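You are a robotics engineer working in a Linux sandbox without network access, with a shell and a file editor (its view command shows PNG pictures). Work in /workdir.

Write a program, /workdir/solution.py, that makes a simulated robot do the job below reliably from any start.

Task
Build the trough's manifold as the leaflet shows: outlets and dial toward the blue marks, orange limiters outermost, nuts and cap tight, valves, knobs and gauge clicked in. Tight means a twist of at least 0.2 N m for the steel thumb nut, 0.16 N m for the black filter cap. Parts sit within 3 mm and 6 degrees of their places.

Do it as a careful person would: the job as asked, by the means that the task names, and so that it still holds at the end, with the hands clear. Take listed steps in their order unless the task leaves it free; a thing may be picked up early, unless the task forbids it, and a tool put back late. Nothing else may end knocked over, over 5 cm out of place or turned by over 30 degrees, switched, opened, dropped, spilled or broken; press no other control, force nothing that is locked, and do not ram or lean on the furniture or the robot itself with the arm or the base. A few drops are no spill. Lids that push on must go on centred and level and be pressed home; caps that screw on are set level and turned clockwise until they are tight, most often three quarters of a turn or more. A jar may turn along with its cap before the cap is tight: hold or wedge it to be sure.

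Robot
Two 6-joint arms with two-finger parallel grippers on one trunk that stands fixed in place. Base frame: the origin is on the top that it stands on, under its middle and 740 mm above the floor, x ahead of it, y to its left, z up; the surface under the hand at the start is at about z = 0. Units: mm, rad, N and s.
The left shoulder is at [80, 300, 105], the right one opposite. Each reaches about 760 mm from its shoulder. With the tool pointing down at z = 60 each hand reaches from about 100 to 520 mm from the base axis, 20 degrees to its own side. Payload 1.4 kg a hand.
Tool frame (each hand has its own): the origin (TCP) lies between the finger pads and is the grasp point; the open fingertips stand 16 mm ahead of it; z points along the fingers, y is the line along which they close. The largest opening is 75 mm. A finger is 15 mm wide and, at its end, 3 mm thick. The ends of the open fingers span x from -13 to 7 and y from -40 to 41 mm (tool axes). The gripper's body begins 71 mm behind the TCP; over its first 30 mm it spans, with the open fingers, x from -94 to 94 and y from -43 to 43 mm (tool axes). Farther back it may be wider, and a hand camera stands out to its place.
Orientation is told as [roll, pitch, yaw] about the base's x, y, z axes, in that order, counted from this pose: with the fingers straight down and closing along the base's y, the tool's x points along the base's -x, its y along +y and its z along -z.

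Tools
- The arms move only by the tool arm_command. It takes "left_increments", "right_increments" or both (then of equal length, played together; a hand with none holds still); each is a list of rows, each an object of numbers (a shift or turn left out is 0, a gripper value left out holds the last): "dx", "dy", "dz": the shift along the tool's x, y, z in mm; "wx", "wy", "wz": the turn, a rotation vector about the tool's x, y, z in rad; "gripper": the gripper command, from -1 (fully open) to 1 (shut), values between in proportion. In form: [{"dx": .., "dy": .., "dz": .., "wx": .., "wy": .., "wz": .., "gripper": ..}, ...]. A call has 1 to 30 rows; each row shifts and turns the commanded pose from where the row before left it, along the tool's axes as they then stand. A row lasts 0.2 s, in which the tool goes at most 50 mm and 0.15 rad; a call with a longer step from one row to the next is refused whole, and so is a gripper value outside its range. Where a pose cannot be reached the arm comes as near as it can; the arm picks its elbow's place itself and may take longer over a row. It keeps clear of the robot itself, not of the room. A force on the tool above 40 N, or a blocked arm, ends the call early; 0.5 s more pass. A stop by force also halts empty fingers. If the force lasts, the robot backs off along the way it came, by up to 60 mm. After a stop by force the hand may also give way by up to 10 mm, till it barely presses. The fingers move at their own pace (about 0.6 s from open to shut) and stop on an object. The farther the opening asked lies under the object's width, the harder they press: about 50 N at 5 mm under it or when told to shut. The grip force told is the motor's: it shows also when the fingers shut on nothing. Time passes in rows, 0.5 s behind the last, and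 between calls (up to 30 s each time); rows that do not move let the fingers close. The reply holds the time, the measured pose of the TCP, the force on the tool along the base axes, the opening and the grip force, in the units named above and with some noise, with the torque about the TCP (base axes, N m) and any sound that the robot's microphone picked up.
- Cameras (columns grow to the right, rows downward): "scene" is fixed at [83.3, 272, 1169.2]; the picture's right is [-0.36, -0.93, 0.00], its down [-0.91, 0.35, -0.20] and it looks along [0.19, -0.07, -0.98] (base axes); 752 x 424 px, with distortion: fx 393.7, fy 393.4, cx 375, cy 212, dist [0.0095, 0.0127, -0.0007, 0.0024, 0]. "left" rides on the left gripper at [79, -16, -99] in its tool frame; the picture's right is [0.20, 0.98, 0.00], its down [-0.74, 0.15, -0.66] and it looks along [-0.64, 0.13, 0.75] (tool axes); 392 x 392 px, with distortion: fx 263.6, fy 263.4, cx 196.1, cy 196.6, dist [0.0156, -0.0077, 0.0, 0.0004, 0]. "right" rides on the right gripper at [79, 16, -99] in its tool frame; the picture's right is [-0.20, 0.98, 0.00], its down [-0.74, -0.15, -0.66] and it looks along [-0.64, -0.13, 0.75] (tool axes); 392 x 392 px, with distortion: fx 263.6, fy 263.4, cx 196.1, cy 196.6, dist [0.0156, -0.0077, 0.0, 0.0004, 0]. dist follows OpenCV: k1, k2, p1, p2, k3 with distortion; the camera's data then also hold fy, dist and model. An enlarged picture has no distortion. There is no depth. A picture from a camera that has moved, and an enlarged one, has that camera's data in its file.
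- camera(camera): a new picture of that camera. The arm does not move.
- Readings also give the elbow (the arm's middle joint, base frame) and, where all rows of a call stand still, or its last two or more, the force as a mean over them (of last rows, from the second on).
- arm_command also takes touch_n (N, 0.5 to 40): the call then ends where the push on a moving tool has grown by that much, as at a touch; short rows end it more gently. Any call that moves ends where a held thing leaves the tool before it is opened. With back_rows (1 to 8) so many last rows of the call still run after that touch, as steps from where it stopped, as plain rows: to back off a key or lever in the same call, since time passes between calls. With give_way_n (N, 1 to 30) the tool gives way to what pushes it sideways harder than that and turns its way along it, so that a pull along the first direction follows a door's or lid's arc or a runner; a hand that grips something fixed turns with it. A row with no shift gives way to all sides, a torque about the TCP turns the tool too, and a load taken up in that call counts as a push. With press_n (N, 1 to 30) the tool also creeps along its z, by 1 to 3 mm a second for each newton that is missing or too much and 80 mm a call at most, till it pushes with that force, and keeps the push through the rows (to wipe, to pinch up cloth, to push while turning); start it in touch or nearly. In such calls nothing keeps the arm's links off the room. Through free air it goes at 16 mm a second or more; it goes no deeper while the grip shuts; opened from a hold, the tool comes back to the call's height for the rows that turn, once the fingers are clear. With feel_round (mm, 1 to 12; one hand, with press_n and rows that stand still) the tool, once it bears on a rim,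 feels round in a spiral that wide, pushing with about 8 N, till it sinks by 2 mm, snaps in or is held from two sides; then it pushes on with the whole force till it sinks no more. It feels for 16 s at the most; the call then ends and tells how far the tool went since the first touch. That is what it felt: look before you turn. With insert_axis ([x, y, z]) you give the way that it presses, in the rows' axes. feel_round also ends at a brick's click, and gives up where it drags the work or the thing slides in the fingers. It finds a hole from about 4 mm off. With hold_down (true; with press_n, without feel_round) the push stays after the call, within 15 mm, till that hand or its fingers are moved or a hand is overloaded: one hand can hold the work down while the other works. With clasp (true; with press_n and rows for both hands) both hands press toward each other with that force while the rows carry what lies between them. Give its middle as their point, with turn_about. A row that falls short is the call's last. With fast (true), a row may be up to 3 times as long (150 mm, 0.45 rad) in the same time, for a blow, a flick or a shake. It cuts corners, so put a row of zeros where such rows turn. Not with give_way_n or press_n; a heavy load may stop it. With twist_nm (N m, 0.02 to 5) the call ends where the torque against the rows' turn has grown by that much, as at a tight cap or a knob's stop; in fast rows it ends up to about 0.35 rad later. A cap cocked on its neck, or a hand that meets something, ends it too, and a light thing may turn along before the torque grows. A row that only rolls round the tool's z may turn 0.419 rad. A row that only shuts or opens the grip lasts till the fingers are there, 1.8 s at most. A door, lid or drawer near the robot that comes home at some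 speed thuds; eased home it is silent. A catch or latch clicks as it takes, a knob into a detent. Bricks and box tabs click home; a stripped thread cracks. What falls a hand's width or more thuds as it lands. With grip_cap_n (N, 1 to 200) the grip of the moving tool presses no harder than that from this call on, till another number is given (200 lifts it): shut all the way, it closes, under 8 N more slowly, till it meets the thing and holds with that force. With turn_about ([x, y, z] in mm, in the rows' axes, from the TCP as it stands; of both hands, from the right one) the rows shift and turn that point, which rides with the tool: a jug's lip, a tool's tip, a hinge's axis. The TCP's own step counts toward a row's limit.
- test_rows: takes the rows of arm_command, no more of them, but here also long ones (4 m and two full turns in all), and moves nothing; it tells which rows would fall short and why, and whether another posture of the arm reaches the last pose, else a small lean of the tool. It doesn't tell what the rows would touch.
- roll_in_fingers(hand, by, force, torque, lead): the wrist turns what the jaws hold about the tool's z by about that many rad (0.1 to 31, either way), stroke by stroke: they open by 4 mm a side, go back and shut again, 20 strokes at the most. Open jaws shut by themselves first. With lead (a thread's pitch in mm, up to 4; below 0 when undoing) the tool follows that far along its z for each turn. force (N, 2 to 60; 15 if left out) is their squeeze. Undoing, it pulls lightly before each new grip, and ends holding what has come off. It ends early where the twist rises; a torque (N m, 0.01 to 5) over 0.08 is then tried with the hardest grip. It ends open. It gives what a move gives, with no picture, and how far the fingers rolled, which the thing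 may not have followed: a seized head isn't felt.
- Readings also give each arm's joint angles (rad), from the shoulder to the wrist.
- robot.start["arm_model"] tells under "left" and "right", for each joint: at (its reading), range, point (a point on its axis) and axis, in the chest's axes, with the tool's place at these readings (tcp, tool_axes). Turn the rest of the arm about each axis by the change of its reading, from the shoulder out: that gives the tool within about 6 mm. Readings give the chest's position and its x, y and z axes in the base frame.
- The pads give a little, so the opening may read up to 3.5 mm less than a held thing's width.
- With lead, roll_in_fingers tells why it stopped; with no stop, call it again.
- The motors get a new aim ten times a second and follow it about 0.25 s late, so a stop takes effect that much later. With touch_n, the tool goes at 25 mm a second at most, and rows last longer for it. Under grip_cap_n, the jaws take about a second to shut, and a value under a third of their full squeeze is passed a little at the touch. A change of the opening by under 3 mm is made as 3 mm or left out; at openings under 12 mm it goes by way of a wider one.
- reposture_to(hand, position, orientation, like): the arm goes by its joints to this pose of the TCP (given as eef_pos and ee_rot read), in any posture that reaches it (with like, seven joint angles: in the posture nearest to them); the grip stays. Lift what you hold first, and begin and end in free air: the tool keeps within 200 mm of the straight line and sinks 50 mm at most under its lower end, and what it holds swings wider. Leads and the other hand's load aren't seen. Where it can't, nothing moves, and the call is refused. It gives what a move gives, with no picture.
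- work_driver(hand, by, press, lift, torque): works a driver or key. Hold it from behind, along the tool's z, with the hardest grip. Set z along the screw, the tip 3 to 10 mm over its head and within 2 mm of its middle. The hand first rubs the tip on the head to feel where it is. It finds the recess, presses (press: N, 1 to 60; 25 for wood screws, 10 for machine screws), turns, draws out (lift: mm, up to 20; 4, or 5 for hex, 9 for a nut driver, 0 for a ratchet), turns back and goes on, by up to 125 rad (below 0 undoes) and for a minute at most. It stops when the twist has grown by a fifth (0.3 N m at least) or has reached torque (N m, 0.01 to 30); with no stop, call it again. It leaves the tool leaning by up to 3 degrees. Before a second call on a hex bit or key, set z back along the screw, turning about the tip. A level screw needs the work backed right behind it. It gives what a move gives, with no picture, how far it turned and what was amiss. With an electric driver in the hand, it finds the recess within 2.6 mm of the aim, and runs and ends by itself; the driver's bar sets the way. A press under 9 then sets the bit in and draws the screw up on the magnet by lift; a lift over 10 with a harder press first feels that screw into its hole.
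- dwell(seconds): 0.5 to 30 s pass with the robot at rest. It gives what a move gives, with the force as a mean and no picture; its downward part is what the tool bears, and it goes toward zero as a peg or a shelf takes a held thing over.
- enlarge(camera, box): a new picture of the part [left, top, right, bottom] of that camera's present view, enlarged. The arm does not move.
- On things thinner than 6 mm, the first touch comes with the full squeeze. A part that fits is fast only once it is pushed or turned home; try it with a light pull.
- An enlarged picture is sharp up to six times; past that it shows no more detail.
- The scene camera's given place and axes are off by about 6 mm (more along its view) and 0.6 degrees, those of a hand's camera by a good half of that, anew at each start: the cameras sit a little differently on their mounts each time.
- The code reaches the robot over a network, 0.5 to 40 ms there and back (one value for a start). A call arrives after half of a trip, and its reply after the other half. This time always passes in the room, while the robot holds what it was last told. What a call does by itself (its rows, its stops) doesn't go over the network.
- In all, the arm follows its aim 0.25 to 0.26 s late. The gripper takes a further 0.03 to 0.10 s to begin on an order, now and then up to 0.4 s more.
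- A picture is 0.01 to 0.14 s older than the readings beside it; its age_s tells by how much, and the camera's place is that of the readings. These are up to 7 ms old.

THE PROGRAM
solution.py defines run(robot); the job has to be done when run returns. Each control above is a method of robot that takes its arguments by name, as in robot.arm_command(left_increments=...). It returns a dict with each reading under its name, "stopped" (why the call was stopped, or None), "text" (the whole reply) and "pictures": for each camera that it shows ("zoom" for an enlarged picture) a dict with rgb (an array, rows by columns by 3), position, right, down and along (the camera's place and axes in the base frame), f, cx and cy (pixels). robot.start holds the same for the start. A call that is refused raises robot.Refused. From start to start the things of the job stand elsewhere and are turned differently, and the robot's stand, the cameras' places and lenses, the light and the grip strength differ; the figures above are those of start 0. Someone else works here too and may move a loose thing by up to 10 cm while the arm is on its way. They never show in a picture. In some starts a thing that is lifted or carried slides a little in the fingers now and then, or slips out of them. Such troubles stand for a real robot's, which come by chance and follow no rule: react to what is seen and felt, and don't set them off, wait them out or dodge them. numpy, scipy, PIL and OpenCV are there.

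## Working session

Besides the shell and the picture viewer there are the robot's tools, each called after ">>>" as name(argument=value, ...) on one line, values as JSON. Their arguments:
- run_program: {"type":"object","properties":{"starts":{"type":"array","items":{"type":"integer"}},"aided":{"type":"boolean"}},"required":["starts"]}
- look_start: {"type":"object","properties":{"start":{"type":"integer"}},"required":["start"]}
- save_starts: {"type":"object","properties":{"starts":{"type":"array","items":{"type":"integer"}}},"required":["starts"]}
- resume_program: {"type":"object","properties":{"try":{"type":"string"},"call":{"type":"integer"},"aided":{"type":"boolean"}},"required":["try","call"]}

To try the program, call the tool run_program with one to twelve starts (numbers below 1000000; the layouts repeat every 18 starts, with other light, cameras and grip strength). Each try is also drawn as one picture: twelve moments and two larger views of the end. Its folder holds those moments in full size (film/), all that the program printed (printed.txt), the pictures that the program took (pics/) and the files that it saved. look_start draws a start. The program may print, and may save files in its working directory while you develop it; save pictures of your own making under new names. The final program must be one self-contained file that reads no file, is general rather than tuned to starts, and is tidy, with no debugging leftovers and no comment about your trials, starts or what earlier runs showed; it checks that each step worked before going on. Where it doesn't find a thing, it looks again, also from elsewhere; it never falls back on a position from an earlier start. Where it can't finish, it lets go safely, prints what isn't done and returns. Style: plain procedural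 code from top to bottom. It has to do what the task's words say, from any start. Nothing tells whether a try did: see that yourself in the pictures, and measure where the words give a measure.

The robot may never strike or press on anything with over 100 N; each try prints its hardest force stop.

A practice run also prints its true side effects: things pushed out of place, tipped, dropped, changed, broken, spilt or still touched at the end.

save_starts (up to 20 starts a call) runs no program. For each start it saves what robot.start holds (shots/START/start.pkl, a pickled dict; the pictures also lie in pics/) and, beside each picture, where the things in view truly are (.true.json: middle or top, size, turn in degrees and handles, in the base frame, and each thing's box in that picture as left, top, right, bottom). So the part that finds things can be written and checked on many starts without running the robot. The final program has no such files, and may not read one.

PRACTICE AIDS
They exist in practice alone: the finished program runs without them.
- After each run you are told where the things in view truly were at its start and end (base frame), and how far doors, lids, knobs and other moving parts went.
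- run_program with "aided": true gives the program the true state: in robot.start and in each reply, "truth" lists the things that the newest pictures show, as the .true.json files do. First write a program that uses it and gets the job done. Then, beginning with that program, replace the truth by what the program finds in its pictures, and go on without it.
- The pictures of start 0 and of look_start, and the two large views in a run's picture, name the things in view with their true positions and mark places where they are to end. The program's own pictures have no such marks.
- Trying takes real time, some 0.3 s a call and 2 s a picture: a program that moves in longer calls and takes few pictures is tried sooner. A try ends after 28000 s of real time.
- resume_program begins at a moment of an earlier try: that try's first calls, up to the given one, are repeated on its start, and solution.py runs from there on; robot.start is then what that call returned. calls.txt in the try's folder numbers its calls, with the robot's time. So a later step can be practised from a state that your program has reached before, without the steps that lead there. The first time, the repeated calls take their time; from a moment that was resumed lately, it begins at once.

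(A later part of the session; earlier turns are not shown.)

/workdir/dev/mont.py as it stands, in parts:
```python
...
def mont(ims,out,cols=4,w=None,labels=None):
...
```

View /tmp/a.png

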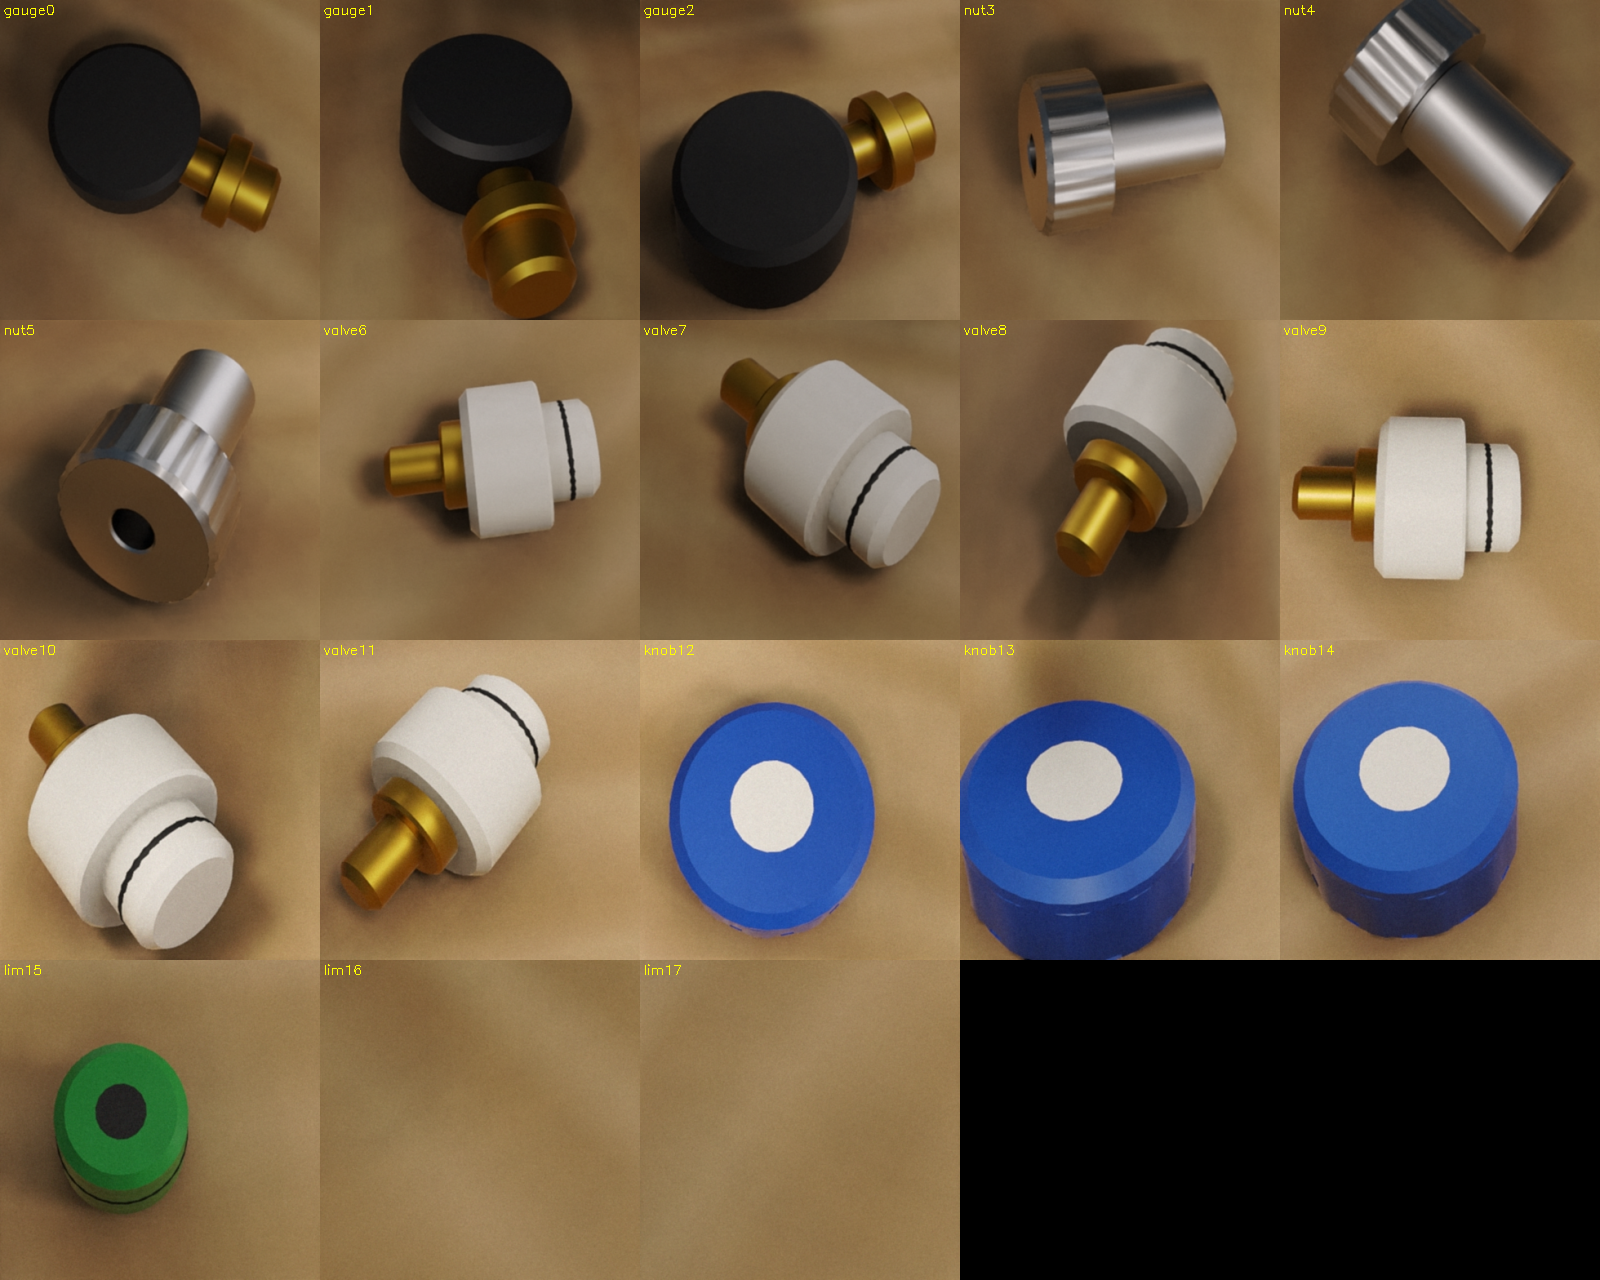

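View /tmp/b.png

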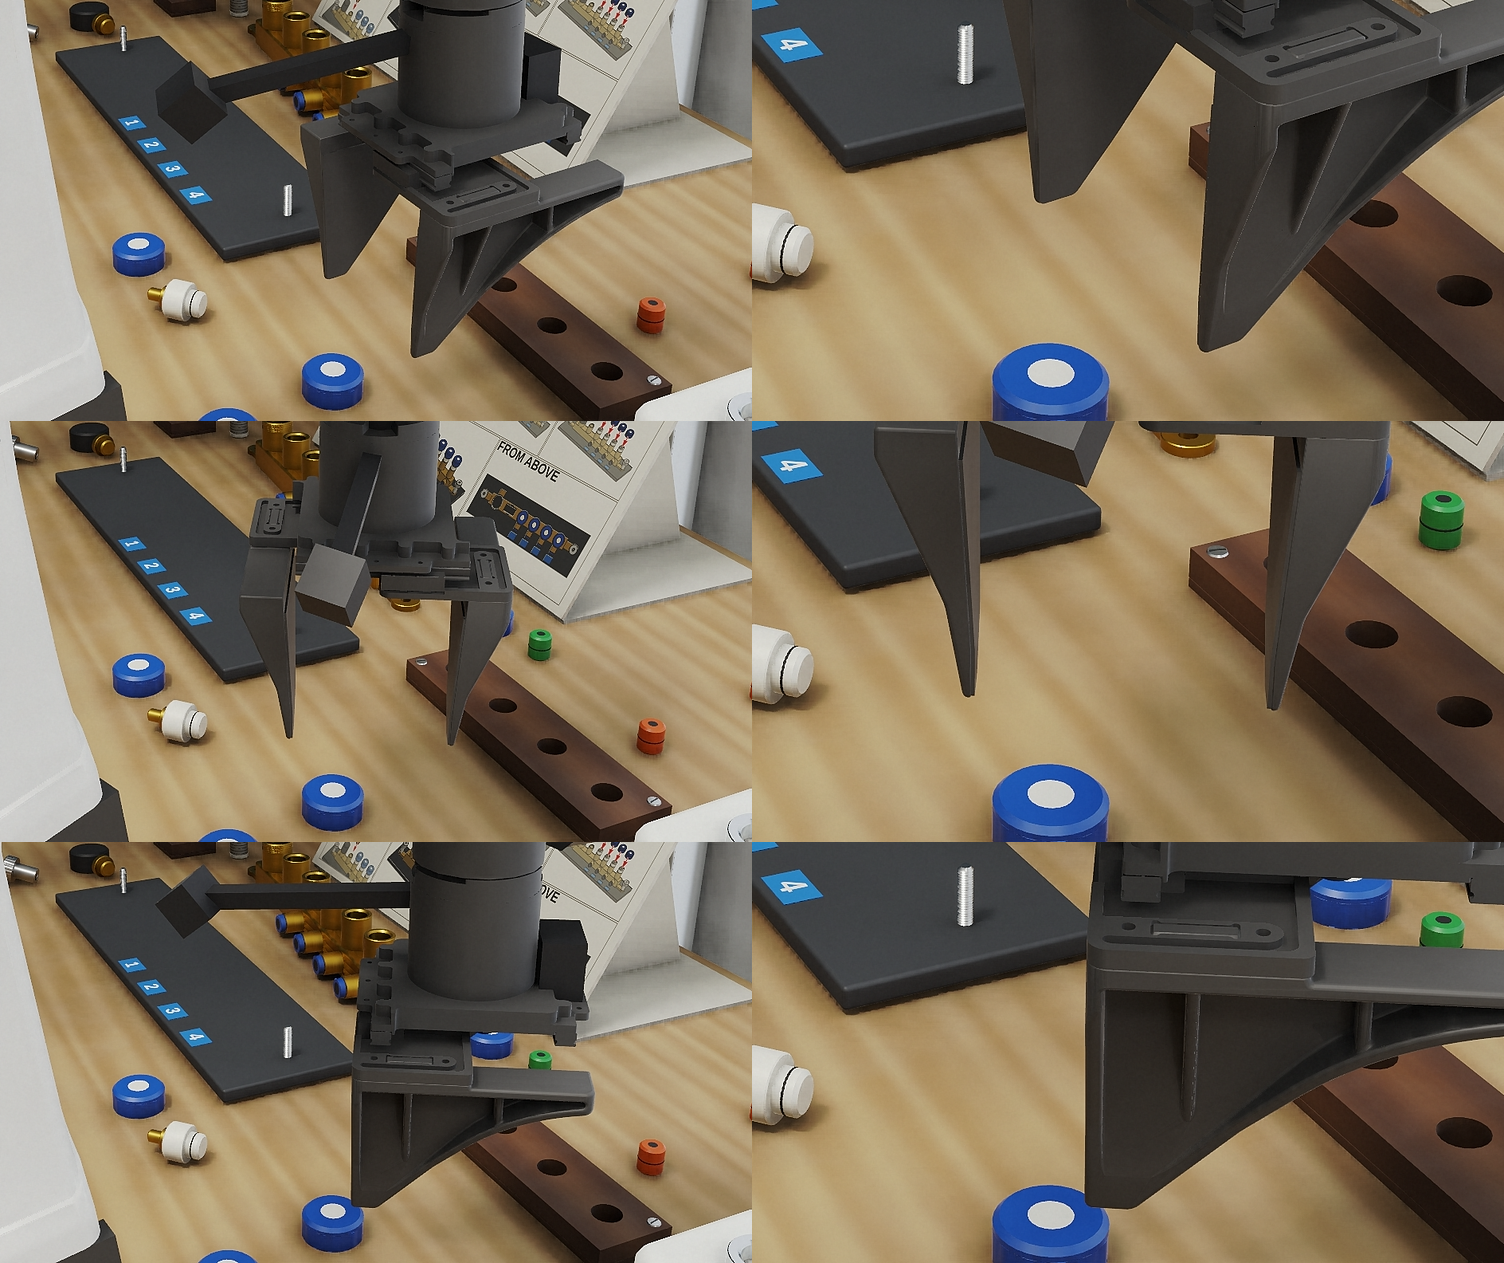

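View /tmp/c.png

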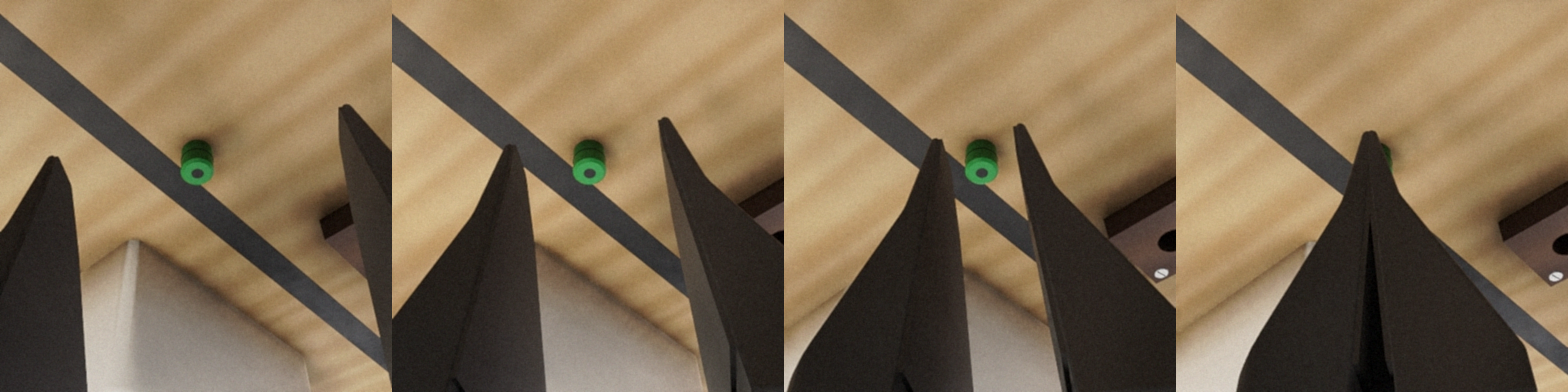

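```bash
cd /workdir; ls; ls dev; cat dev/kin.py dev/base.py dev/mk.sh
```

```text
dev
pics
runs
shots
solution.py
start0
base.py
cal1.py
cal2.py
cal3.py
cal4.py
e1.py
kin.py
mk.sh
mont.py
ortho.py
vis.py
import numpy as np, time, pickle, os
from scipy.spatial.transform import Rotation as Rot
DOWN=np.diag([-1.,1.,-1.])
def rpy2R(r): return Rot.from_euler('xyz',r).as_matrix()@DOWN
def R2rpy(R): return Rot.from_matrix(R@DOWN.T).as_euler('xyz')
def rv(v): return Rot.from_rotvec(v).as_matrix()
def logR(R): return Rot.from_matrix(R).as_rotvec()
def pose(r,h): return np.array(r[h+'_eef_pos']),rpy2R(r[h+'_ee_rot'])
def fk(m,q):
    R=np.eye(3);t=np.zeros(3)
    for i in range(7):
        if i==2: continue
        a=np.array(m['axis'][i]);a=a/np.linalg.norm(a);p=np.array(m['point'][i])
        Ri=rv(a*(q[i]-m['at'][i]))
        t=t+R@(p-Ri@p);R=R@Ri
    return R@np.array(m['tcp'])+t+[0,0,105],R@np.array(m['tool_axes']).T
JI=[0,1,3,4,5,6]
def frames(m,q):
    R=np.eye(3);t=np.array([0,0,105.]);A=[];P=[]
    for i in JI:
        a=np.array(m['axis'][i]);a=a/np.linalg.norm(a);p=np.array(m['point'][i])
        A.append(R@a);P.append(R@p+t)
        Ri=rv(a*(q[i]-m['at'][i]));t=t+R@(p-Ri@p);R=R@Ri
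    U,_,V=np.linalg.svd(R@np.array(m['tool_axes']).T)
    return np.array(A),np.array(P),R@np.array(m['tcp'])+t,U@V
def jac(m,q):
    A,P,p,R=frames(m,q);return np.r_[np.cross(A,p-P).T,A.T]
def ik(m,p,R,q):
    q=np.array(q,float)
    for _ in range(8):
        A,P,p0,R0=frames(m,q)
        q[JI]+=np.linalg.solve(np.r_[np.cross(A,p-P).T,A.T],np.r_[p-p0,logR(R@R0.T)])
    return q
import cv2
LOG=[]
class S: pass
def setup(robot):
    S.robot=robot; S.r=robot.start; S.n=0
def call(name,**kw):
    r=getattr(S.robot,name)(**kw)
    if 'left_eef_pos' in r: S.r=r
    return r
def go(h,p,R,grip=None,step=40,astep=0.14,**kw):
    p0,R0=pose(S.r,h); p=np.array(p,float)
    w=logR(R0.T@R); n=max(1,int(np.ceil(max(np.linalg.norm(p-p0)/step,np.linalg.norm(w)/astep))))
    rows=[]
    for i in range(n):
        d=(R0@rv(w*i/n)).T@(p-p0)/n
        row=dict(dx=d[0],dy=d[1],dz=d[2],wx=w[0]/n,wy=w[1]/n,wz=w[2]/n)
        if grip is not None: row['gripper']=grip
        rows.append({k:float(v) for k,v in row.items()})
    for i in range(0,n,30):
        r=call('arm_command',**{h+'_increments':rows[i:i+30]},**kw)
        if r['stopped']: print('STOP',r['stopped']);break
    return r
def rep(h,p,R,**kw):
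    return call('reposture_to',hand=h,position=[float(v) for v in p],orientation=[float(v) for v in R2rpy(R)],**kw)
def snap(cam,tag,box=None):
    r=call('camera',camera=cam) if box is None else call('enlarge',camera=cam,box=[float(b) for b in box])
    p=r['pictures'][cam if box is None else 'zoom']
    LOG.append(dict(tag=tag,cam=cam,pic=p,read={k:v for k,v in S.r.items() if k not in('pictures','text')},truth=r.get('truth')))
    return p
def save(): pickle.dump(LOG,open('log.pkl','wb'))
def proj(p,X):
    X=np.asarray(X,float)-p['position']; z=X@p['along']
    return np.stack([p['cx']+p['f']*(X@p['right'])/z,p['cy']+p['f']*(X@p['down'])/z],-1)
def campic(h):
    p,R=pose(S.r,h); s=1 if h=='left' else -1
    return dict(position=p+R@[79,-16*s,-99],right=R@[0.2*s,0.98,0],down=R@[-.74,.15*s,-.66],along=R@[-.64,.13*s,.75],f=263.6,cx=196,cy=196.6)
def zoom_at(h,X,tag,half=33):
    u=proj(campic(h),X)
    u=np.clip(u,half,392-half)
    return snap(h,tag,[u[0]-half,u[1]-half,u[0]+half,u[1]+half])
def Rz(a): return rv([0,0,a])
def Ry(a): return rv([0,a,0])
def Rx(a): return rv([a,0,0])
def view_pose(h,X,R,dist,uv=(196,100)):
    s=1 if h=='left' else -1
    d=np.array([0.2*s,0.98,0])*(uv[0]-196)/263.6+np.array([-.74,.15*s,-.66])*(uv[1]-196)/263.6+[-.64,.13*s,.75]
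    d/=np.linalg.norm(d)
    return np.array(X,float)-R@(np.array([79,-16*s,-99])+d*dist)
def radial(h,X):
    return np.arctan2(X[1]-(300 if h=='left' else -300),X[0]-60)
#!/bin/bash
cd /workdir; cat dev/kin.py dev/base.py "$@" > solution.py
```

```bash
cd /workdir; cat dev/vis.py; cat dev/cal4.py; cat dev/e1.py; cat dev/mont.py
```

```text
import numpy as np, cv2
from scipy.spatial.transform import Rotation as Rot
def rv(v): return Rot.from_rotvec(v).as_matrix()
def prep(p):
    rgb=p['rgb']
    if p.get('dist') is not None:
        K=np.array([[p['f'],0,p['cx']],[0,p.get('fy',p['f']),p['cy']],[0,0,1]]);K2=K.copy();K2[1,1]=p['f']
        m=cv2.initUndistortRectifyMap(K,np.asarray(p['dist'],float),None,K2,rgb.shape[1::-1],cv2.CV_32FC1)
        rgb=cv2.remap(rgb,*m,cv2.INTER_CUBIC,borderMode=cv2.BORDER_REPLICATE)
    A=np.stack([p['right'],p['down'],p['along']],1);U,_,V=np.linalg.svd(A)
    return dict(rgb=rgb,img=cv2.GaussianBlur(rgb.astype(np.float32),(0,0),0.8),f=p['f'],c=np.array([p['cx'],p['cy']]),C=np.array(p['position'],float),A=U@V)
def project(v,X):
    Y=(np.asarray(X,float)-v['C'])@v['A']
    return v['c']+v['f']*Y[...,:2]/np.maximum(Y[...,2:],1e-3)
def seg(a,b,n):
    a=np.array(a,float);b=np.array(b,float);s=(np.arange(n)+.5)/n
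    return a+s[:,None]*(b-a),np.tile((b-a)/np.linalg.norm(b-a),(n,1))
def circ(c,r,n):
    a=np.arange(n)*2*np.pi/n;z=0*a
    return np.array(c,float)+r*np.stack([np.cos(a),np.sin(a),z],1),np.stack([-np.sin(a),np.cos(a),z],1)
def cat(L): return tuple(np.concatenate(x) for x in zip(*L))
def normals(v,X,T):
    u=project(v,X);d=project(v,X+0.01*T)-u
    d/=np.linalg.norm(d,axis=1,keepdims=True)+1e-12
    return u,np.stack([d[:,1],-d[:,0]],1)
def profile(v,u,n,rng):
    s=np.arange(-rng-1,rng+1.01,1.0,dtype=np.float32)
    g=(u[:,None,:]+s[None,:,None]*n[:,None,:]).astype(np.float32)
    I=cv2.remap(v['img'],g[...,0],g[...,1],cv2.INTER_LINEAR,borderMode=cv2.BORDER_REPLICATE)
    return np.linalg.norm(I[:,2:]-I[:,:-2],axis=2)/2
def match(v,u,n,rng,thr=3):
    rng=int(np.ceil(rng))+1
    G=profile(v,u,n,rng);s=np.arange(-rng+1,rng)
    M=G[:,1:-1];pk=(M>=G[:,:-2])&(M>G[:,2:])&(M>thr)
    sc=pk*np.sqrt(M)*np.exp(-(s/rng)**2)
    k=sc.argmax(1);i=np.arange(len(u))
    a,b,c=G[i,k],G[i,k+1],G[i,k+2]
    return s[k]+0.5*(a-c)/np.minimum(a-2*b+c,-1e-6),sc[i,k]>0
def inside(v,u,m=3):
    h,w=v['img'].shape[:2]
    return (u[:,0]>m)&(u[:,1]>m)&(u[:,0]<w-1-m)&(u[:,1]<h-1-m)
import pickle,sys,numpy as np,cv2
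sys.path.insert(0,'/workdir/dev')
from vis import *
from kin import *
from cal2 import frames
from cal1 import marks,outline,pipe
from scipy.optimize import least_squares
np.set_printoptions(precision=2,suppress=True,linewidth=200)
def torques(A,P,p,R):
    pts=[(P[1]+P[2])/2,(P[2]+P[3])/2,P[4],p-R[:,2]*110];ms=[1.4,1.0,0.7,0.8];first=[1,2,3,5]
    t=np.zeros(6)
    for x,m_,f in zip(pts,ms,first):
        for j in range(f+1): t[j]+=A[j]@np.cross((x-P[j])/1000,[0,0,-9.81*m_])
    return t
for st in (2,20,38,7,25):
    h='left' if st%18==2 else 'right'
    m=pickle.load(open(f'/workdir/runs/008_start{st}/model.pkl','rb'))[h]
    L=pickle.load(open(f'/workdir/runs/008_start{st}/log.pkl','rb'))
    O=pickle.load(open(f'/tmp/cal{st}.pkl','rb'))
    B=np.array([327,260,0.]) if h=='left' else np.array([277,10,0.])
    D=[];qp=None
    for l,o in zip(L,O):
        q=np.array(l['read'][h+'_joint angles']);A,P,p,R=frames(m,q)
        sg=np.zeros(6) if qp is None else np.sign((q-qp)[[0,1,3,4,5,6]]);qp=q
        if o and l['tag']=='c':
            k=o['X'][:,2]<12
            D.append(dict(o,v=prep(l['pic']),X=o['X'][k],tg=o['tg'][k],nn=o['nn'][k],Ax=A,P=P,R=R,tq=torques(A,P,p,R),sg=sg))
    sig=np.r_[[30]*6,[10]*4,[3]*3,[6]*3,3,3,1,3]
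    def cam(d,x):
        dq=x[:6].copy();dq[1:5]+=x[6:10]*d['tq'][1:5];dq[0]-=x[19]*d['sg'][0];dq/=1000
        C=d['C0']+d['R']@x[10:13];Ac=rv(d['R']@x[13:16]/1000)@d['A0']
        for j in range(5,-1,-1):
            Q=rv(d['Ax'][j]*dq[j]);C=d['P'][j]+Q@(C-d['P'][j]);Ac=Q@Ac
        return dict(C=C-x[16:19],A=Ac,f=d['f'],c=d['c'])
    def f(x): return np.concatenate([((project(cam(d,x),d['X'])-d['tg'])*d['nn']).sum(1) for d in D]+[x/sig])
    x=np.zeros(len(sig));x=least_squares(f,x,x_scale=sig,loss='soft_l1').x
    for rng in (4,3,2):
        for d in D:
            w=dict(d['v'],**cam(d,x));X,T=cat([marks(),outline(w['C']-B)]);X=X+B
            u,nn=normals(w,X,T);ok=inside(w,u)&(u[:,1]<140)|((u[:,0]>125)&(u[:,0]<255)&(u[:,1]>3)&(u[:,1]<300));X,u,nn=X[ok],u[ok],nn[ok]
            s,ok=match(w,u,nn,rng);d['X'],d['tg'],d['nn']=X[ok],(u+s[:,None]*nn)[ok],nn[ok]
        r=least_squares(f,x,x_scale=sig,loss='cauchy',f_scale=0.7);x=r.x
    C=np.sqrt(np.diag(np.linalg.inv(r.jac.T@r.jac)))
    print(st,'res',np.percentile(abs(r.fun),[50,75,90]),'\n off',x[:6],'comp',x[6:10],'mount',x[10:16],'board',x[16:19],'play',x[19:],'\n sd',C)
    pickle.dump(x,open(f'/tmp/x{st}.pkl','wb'))
print(np.std([d['tq'] for d in D],0),np.mean([d['tq'] for d in D],0))
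def run(robot):
    setup(robot)
    go('right',[330,-330,170],Ry(-0.2)@DOWN)
    go('left',[250,500,170],Rz(0.85)@Ry(-0.2)@DOWN)
    def views(h,nm,X,dist=140,half=48):
        for pit,yaw in ((0.05,0),(-0.45,0.9),(-0.3,-0.9)):
            R=Rz(radial(h,X)+yaw)@Ry(pit)@DOWN
            p=view_pose(h,X,R,dist,(196,70))
            if p[2]<62: p=view_pose(h,X,R,dist+(62-p[2])*1.5,(196,70))
            try:
                rep(h,p+[0,0,40],R);go(h,p,R)
            except robot.Refused as e:
                print(nm,pit,e); continue
            call('dwell',seconds=0.5)
            zoom_at(h,X,nm,half if nm!='gauge' else 70)
            go(h,p+[0,0,50],R)
    views('left','gauge',[337,433,11]);views('left','nut',[262,434,11]);views('left','valve',[173,155,12]+np.zeros(3))
    rep('left',[330,300,170],Ry(-0.2)@DOWN)
    views('right','valve',[224,-84,12]);views('right','knob',[277,-193,8]);views('right','lim',[242,-281,9],half=33)
    for R in (DOWN,Rz(1.0)@DOWN,Rz(-0.6)@DOWN):
        go('right',[260,-260,110],R);go('right',[260,-260,110],R,grip=-1);call('dwell',seconds=0.5)
        p=snap('scene','s');u=proj(p,[260,-260,150]);snap('scene','f',[u[0]-150,u[1]-85,u[0]+150,u[1]+85])
        u=proj(p,[260,-260,110]);snap('scene','f',[u[0]-80,u[1]-45,u[0]+80,u[1]+45])
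    for g in (-1,0,0.5,1):
        call('arm_command',right_increments=[{'gripper':g}]*4);snap('right','g',[100,90,300,290]);print(S.r['right_grip_width'])
    save()
import sys,cv2,numpy as np,glob
def mont(ims,out,cols=4,w=None,labels=None):
    ims=[cv2.imread(i) if isinstance(i,str) else i for i in ims]
    if w: ims=[cv2.resize(i,(w,int(i.shape[0]*w/i.shape[1])),interpolation=cv2.INTER_AREA if w<i.shape[1] else cv2.INTER_CUBIC) for i in ims]
    H=max(i.shape[0] for i in ims);W=max(i.shape[1] for i in ims)
    rows=(len(ims)+cols-1)//cols
    g=np.zeros((rows*H,cols*W,3),np.uint8)
    for k,i in enumerate(ims):
        y,x=k//cols*H,k%cols*W
        g[y:y+i.shape[0],x:x+i.shape[1]]=i
        if labels: cv2.putText(g,str(labels[k]),(x+3,y+14),0,0.45,(0,255,255),1)
    cv2.imwrite(out,g)
if __name__=='__main__':
    fs=sys.argv[3:]
    mont(fs,'/tmp/a.png',int(sys.argv[1]),int(sys.argv[2]) or None,[f.split('/')[-1][:-4] for f in fs])
```

View /workdir/start0/pics/000_scene.png

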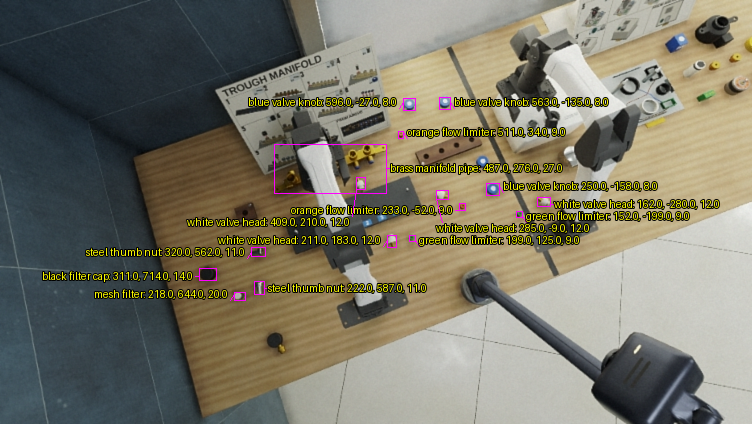

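```bash
cd /workdir; cat > /tmp/m.py <<'E'
import pickle,sys
sys.path.insert(0,'dev')
from mont import *
L=pickle.load(open('runs/012_start8/log.pkl','rb'))
ims=[l['pic']['rgb'][:,:,::-1].copy() for l in L if l['cam']!='scene']
lab=[l['tag']+str(i) for i,l in enumerate(L) if l['cam']!='scene']
mont(ims,'/tmp/a.png',6,300,lab)
print(len(ims))
E
python /tmp/m.py; python - <<'E'
import json
t=json.load(open('/workdir/shots/0/pics/000_scene.true.json')) if __import__('os').path.exists('/workdir/shots/0/pics/000_scene.true.json') else None
print(json.dumps(t)[:2500])
E
ls shots/0 shots/0/pics
```

```text
22
{"time_s": 0.0, "things": [{"name": "brass manifold pipe", "centre": [487.0, 276.0, 27.0], "size": [372.0, 67.0, 54.0], "yaw": -89.0, "tilt": 0, "foot_top_z": [0.0, 54.0], "box": [274, 144, 386, 193]}, {"name": "mesh filter", "centre": [218.0, 644.0, 20.0], "size": [19.0, 19.0, 40.0], "yaw": 132.0, "tilt": 0, "foot_top_z": [0.0, 40.0], "box": [234, 292, 245, 300]}, {"name": "orange flow limiter", "centre": [511.0, 34.0, 9.0], "size": [16.0, 16.0, 18.0], "yaw": 4.0, "tilt": 0, "foot_top_z": [0.0, 18.0], "box": [398, 131, 403, 138]}, {"name": "green flow limiter", "centre": [199.0, 125.0, 9.0], "size": [16.0, 16.0, 18.0], "yaw": 92.0, "tilt": 0, "foot_top_z": [0.0, 18.0], "box": [409, 235, 415, 241]}, {"name": "green flow limiter", "centre": [152.0, -199.0, 9.0], "size": [16.0, 16.0, 18.0], "yaw": -82.0, "tilt": 0, "foot_top_z": [0.0, 18.0], "box": [516, 211, 522, 217]}, {"name": "orange flow limiter", "centre": [233.0, -52.0, 9.0], "size": [16.0, 16.0, 18.0], "yaw": 38.0, "tilt": 0, "foot_top_z": [0.0, 18.0], "box": [459, 203, 465, 210]}, {"name": "steel thumb nut", "centre": [320.0, 562.0, 11.0], "size": [25.0, 25.0, 33.0], "yaw": 80.0, "tilt": 77, "foot_top_z": [-5.0, 27.0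], "box": [251, 247, 265, 256]}, {"name": "steel thumb nut", "centre": [222.0, 587.0, 11.0], "size": [25.0, 25.0, 33.0], "yaw": 164.0, "tilt": 77, "foot_top_z": [-5.0, 27.0], "box": [254, 281, 264, 294]}, {"name": "black filter cap", "centre": [311.0, 714.0, 14.0], "size": [37.0, 37.0, 28.0], "yaw": 152.0, "tilt": 0, "foot_top_z": [0.0, 28.0], "box": [199, 268, 216, 280]}, {"name": "white valve head", "centre": [409.0, 210.0, 12.0], "size": [24.0, 24.0, 37.0], "yaw": -177.0, "tilt": 90, "foot_top_z": [0.0, 24.0], "box": [356, 177, 365, 189]}, {"name": "blue valve knob", "centre": [250.0, -158.0, 8.0], "size": [35.0, 35.0, 15.0], "yaw": -70.0, "tilt": 0, "foot_top_z": [0.0, 15.0], "box": [486, 183, 499, 195]}, {"name": "white valve head", "centre": [162.0, -280.0, 12.0], "size": [24.0, 24.0, 37.0], "yaw": -141.0, "tilt": 90, "foot_top_z": [0.0, 24.0], "box": [537, 197, 550, 206]}, {"name": "blue valve knob", "centre": [596.0, -27.0, 8.0], "size": [35.0, 35.0, 15.0], "yaw": -4.0, "tilt": 0, "foot_top_z": [0.0, 15.0], "box": [403, 98, 415, 110]}, {"name": "white valve head", "centre": [211.0, 183.0, 12.0], "size": [24.0, 24.0, 37.0], "yaw": -10.0, "tilt": 90, "foot_top_z": [0.0, 24.0], "box": [387, 235, 396, 247]}, {"name": "blue valve knob", "centre": [563.0, -135.0, 8.0], "size": [35.0, 3
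shots/0:
pics
start.pkl

shots/0/pics:
000_left.json
000_left.png
000_left.true.json
000_right.json
000_right.png
000_right.true.json
000_scene.json
000_scene.png
000_scene.true.json
```

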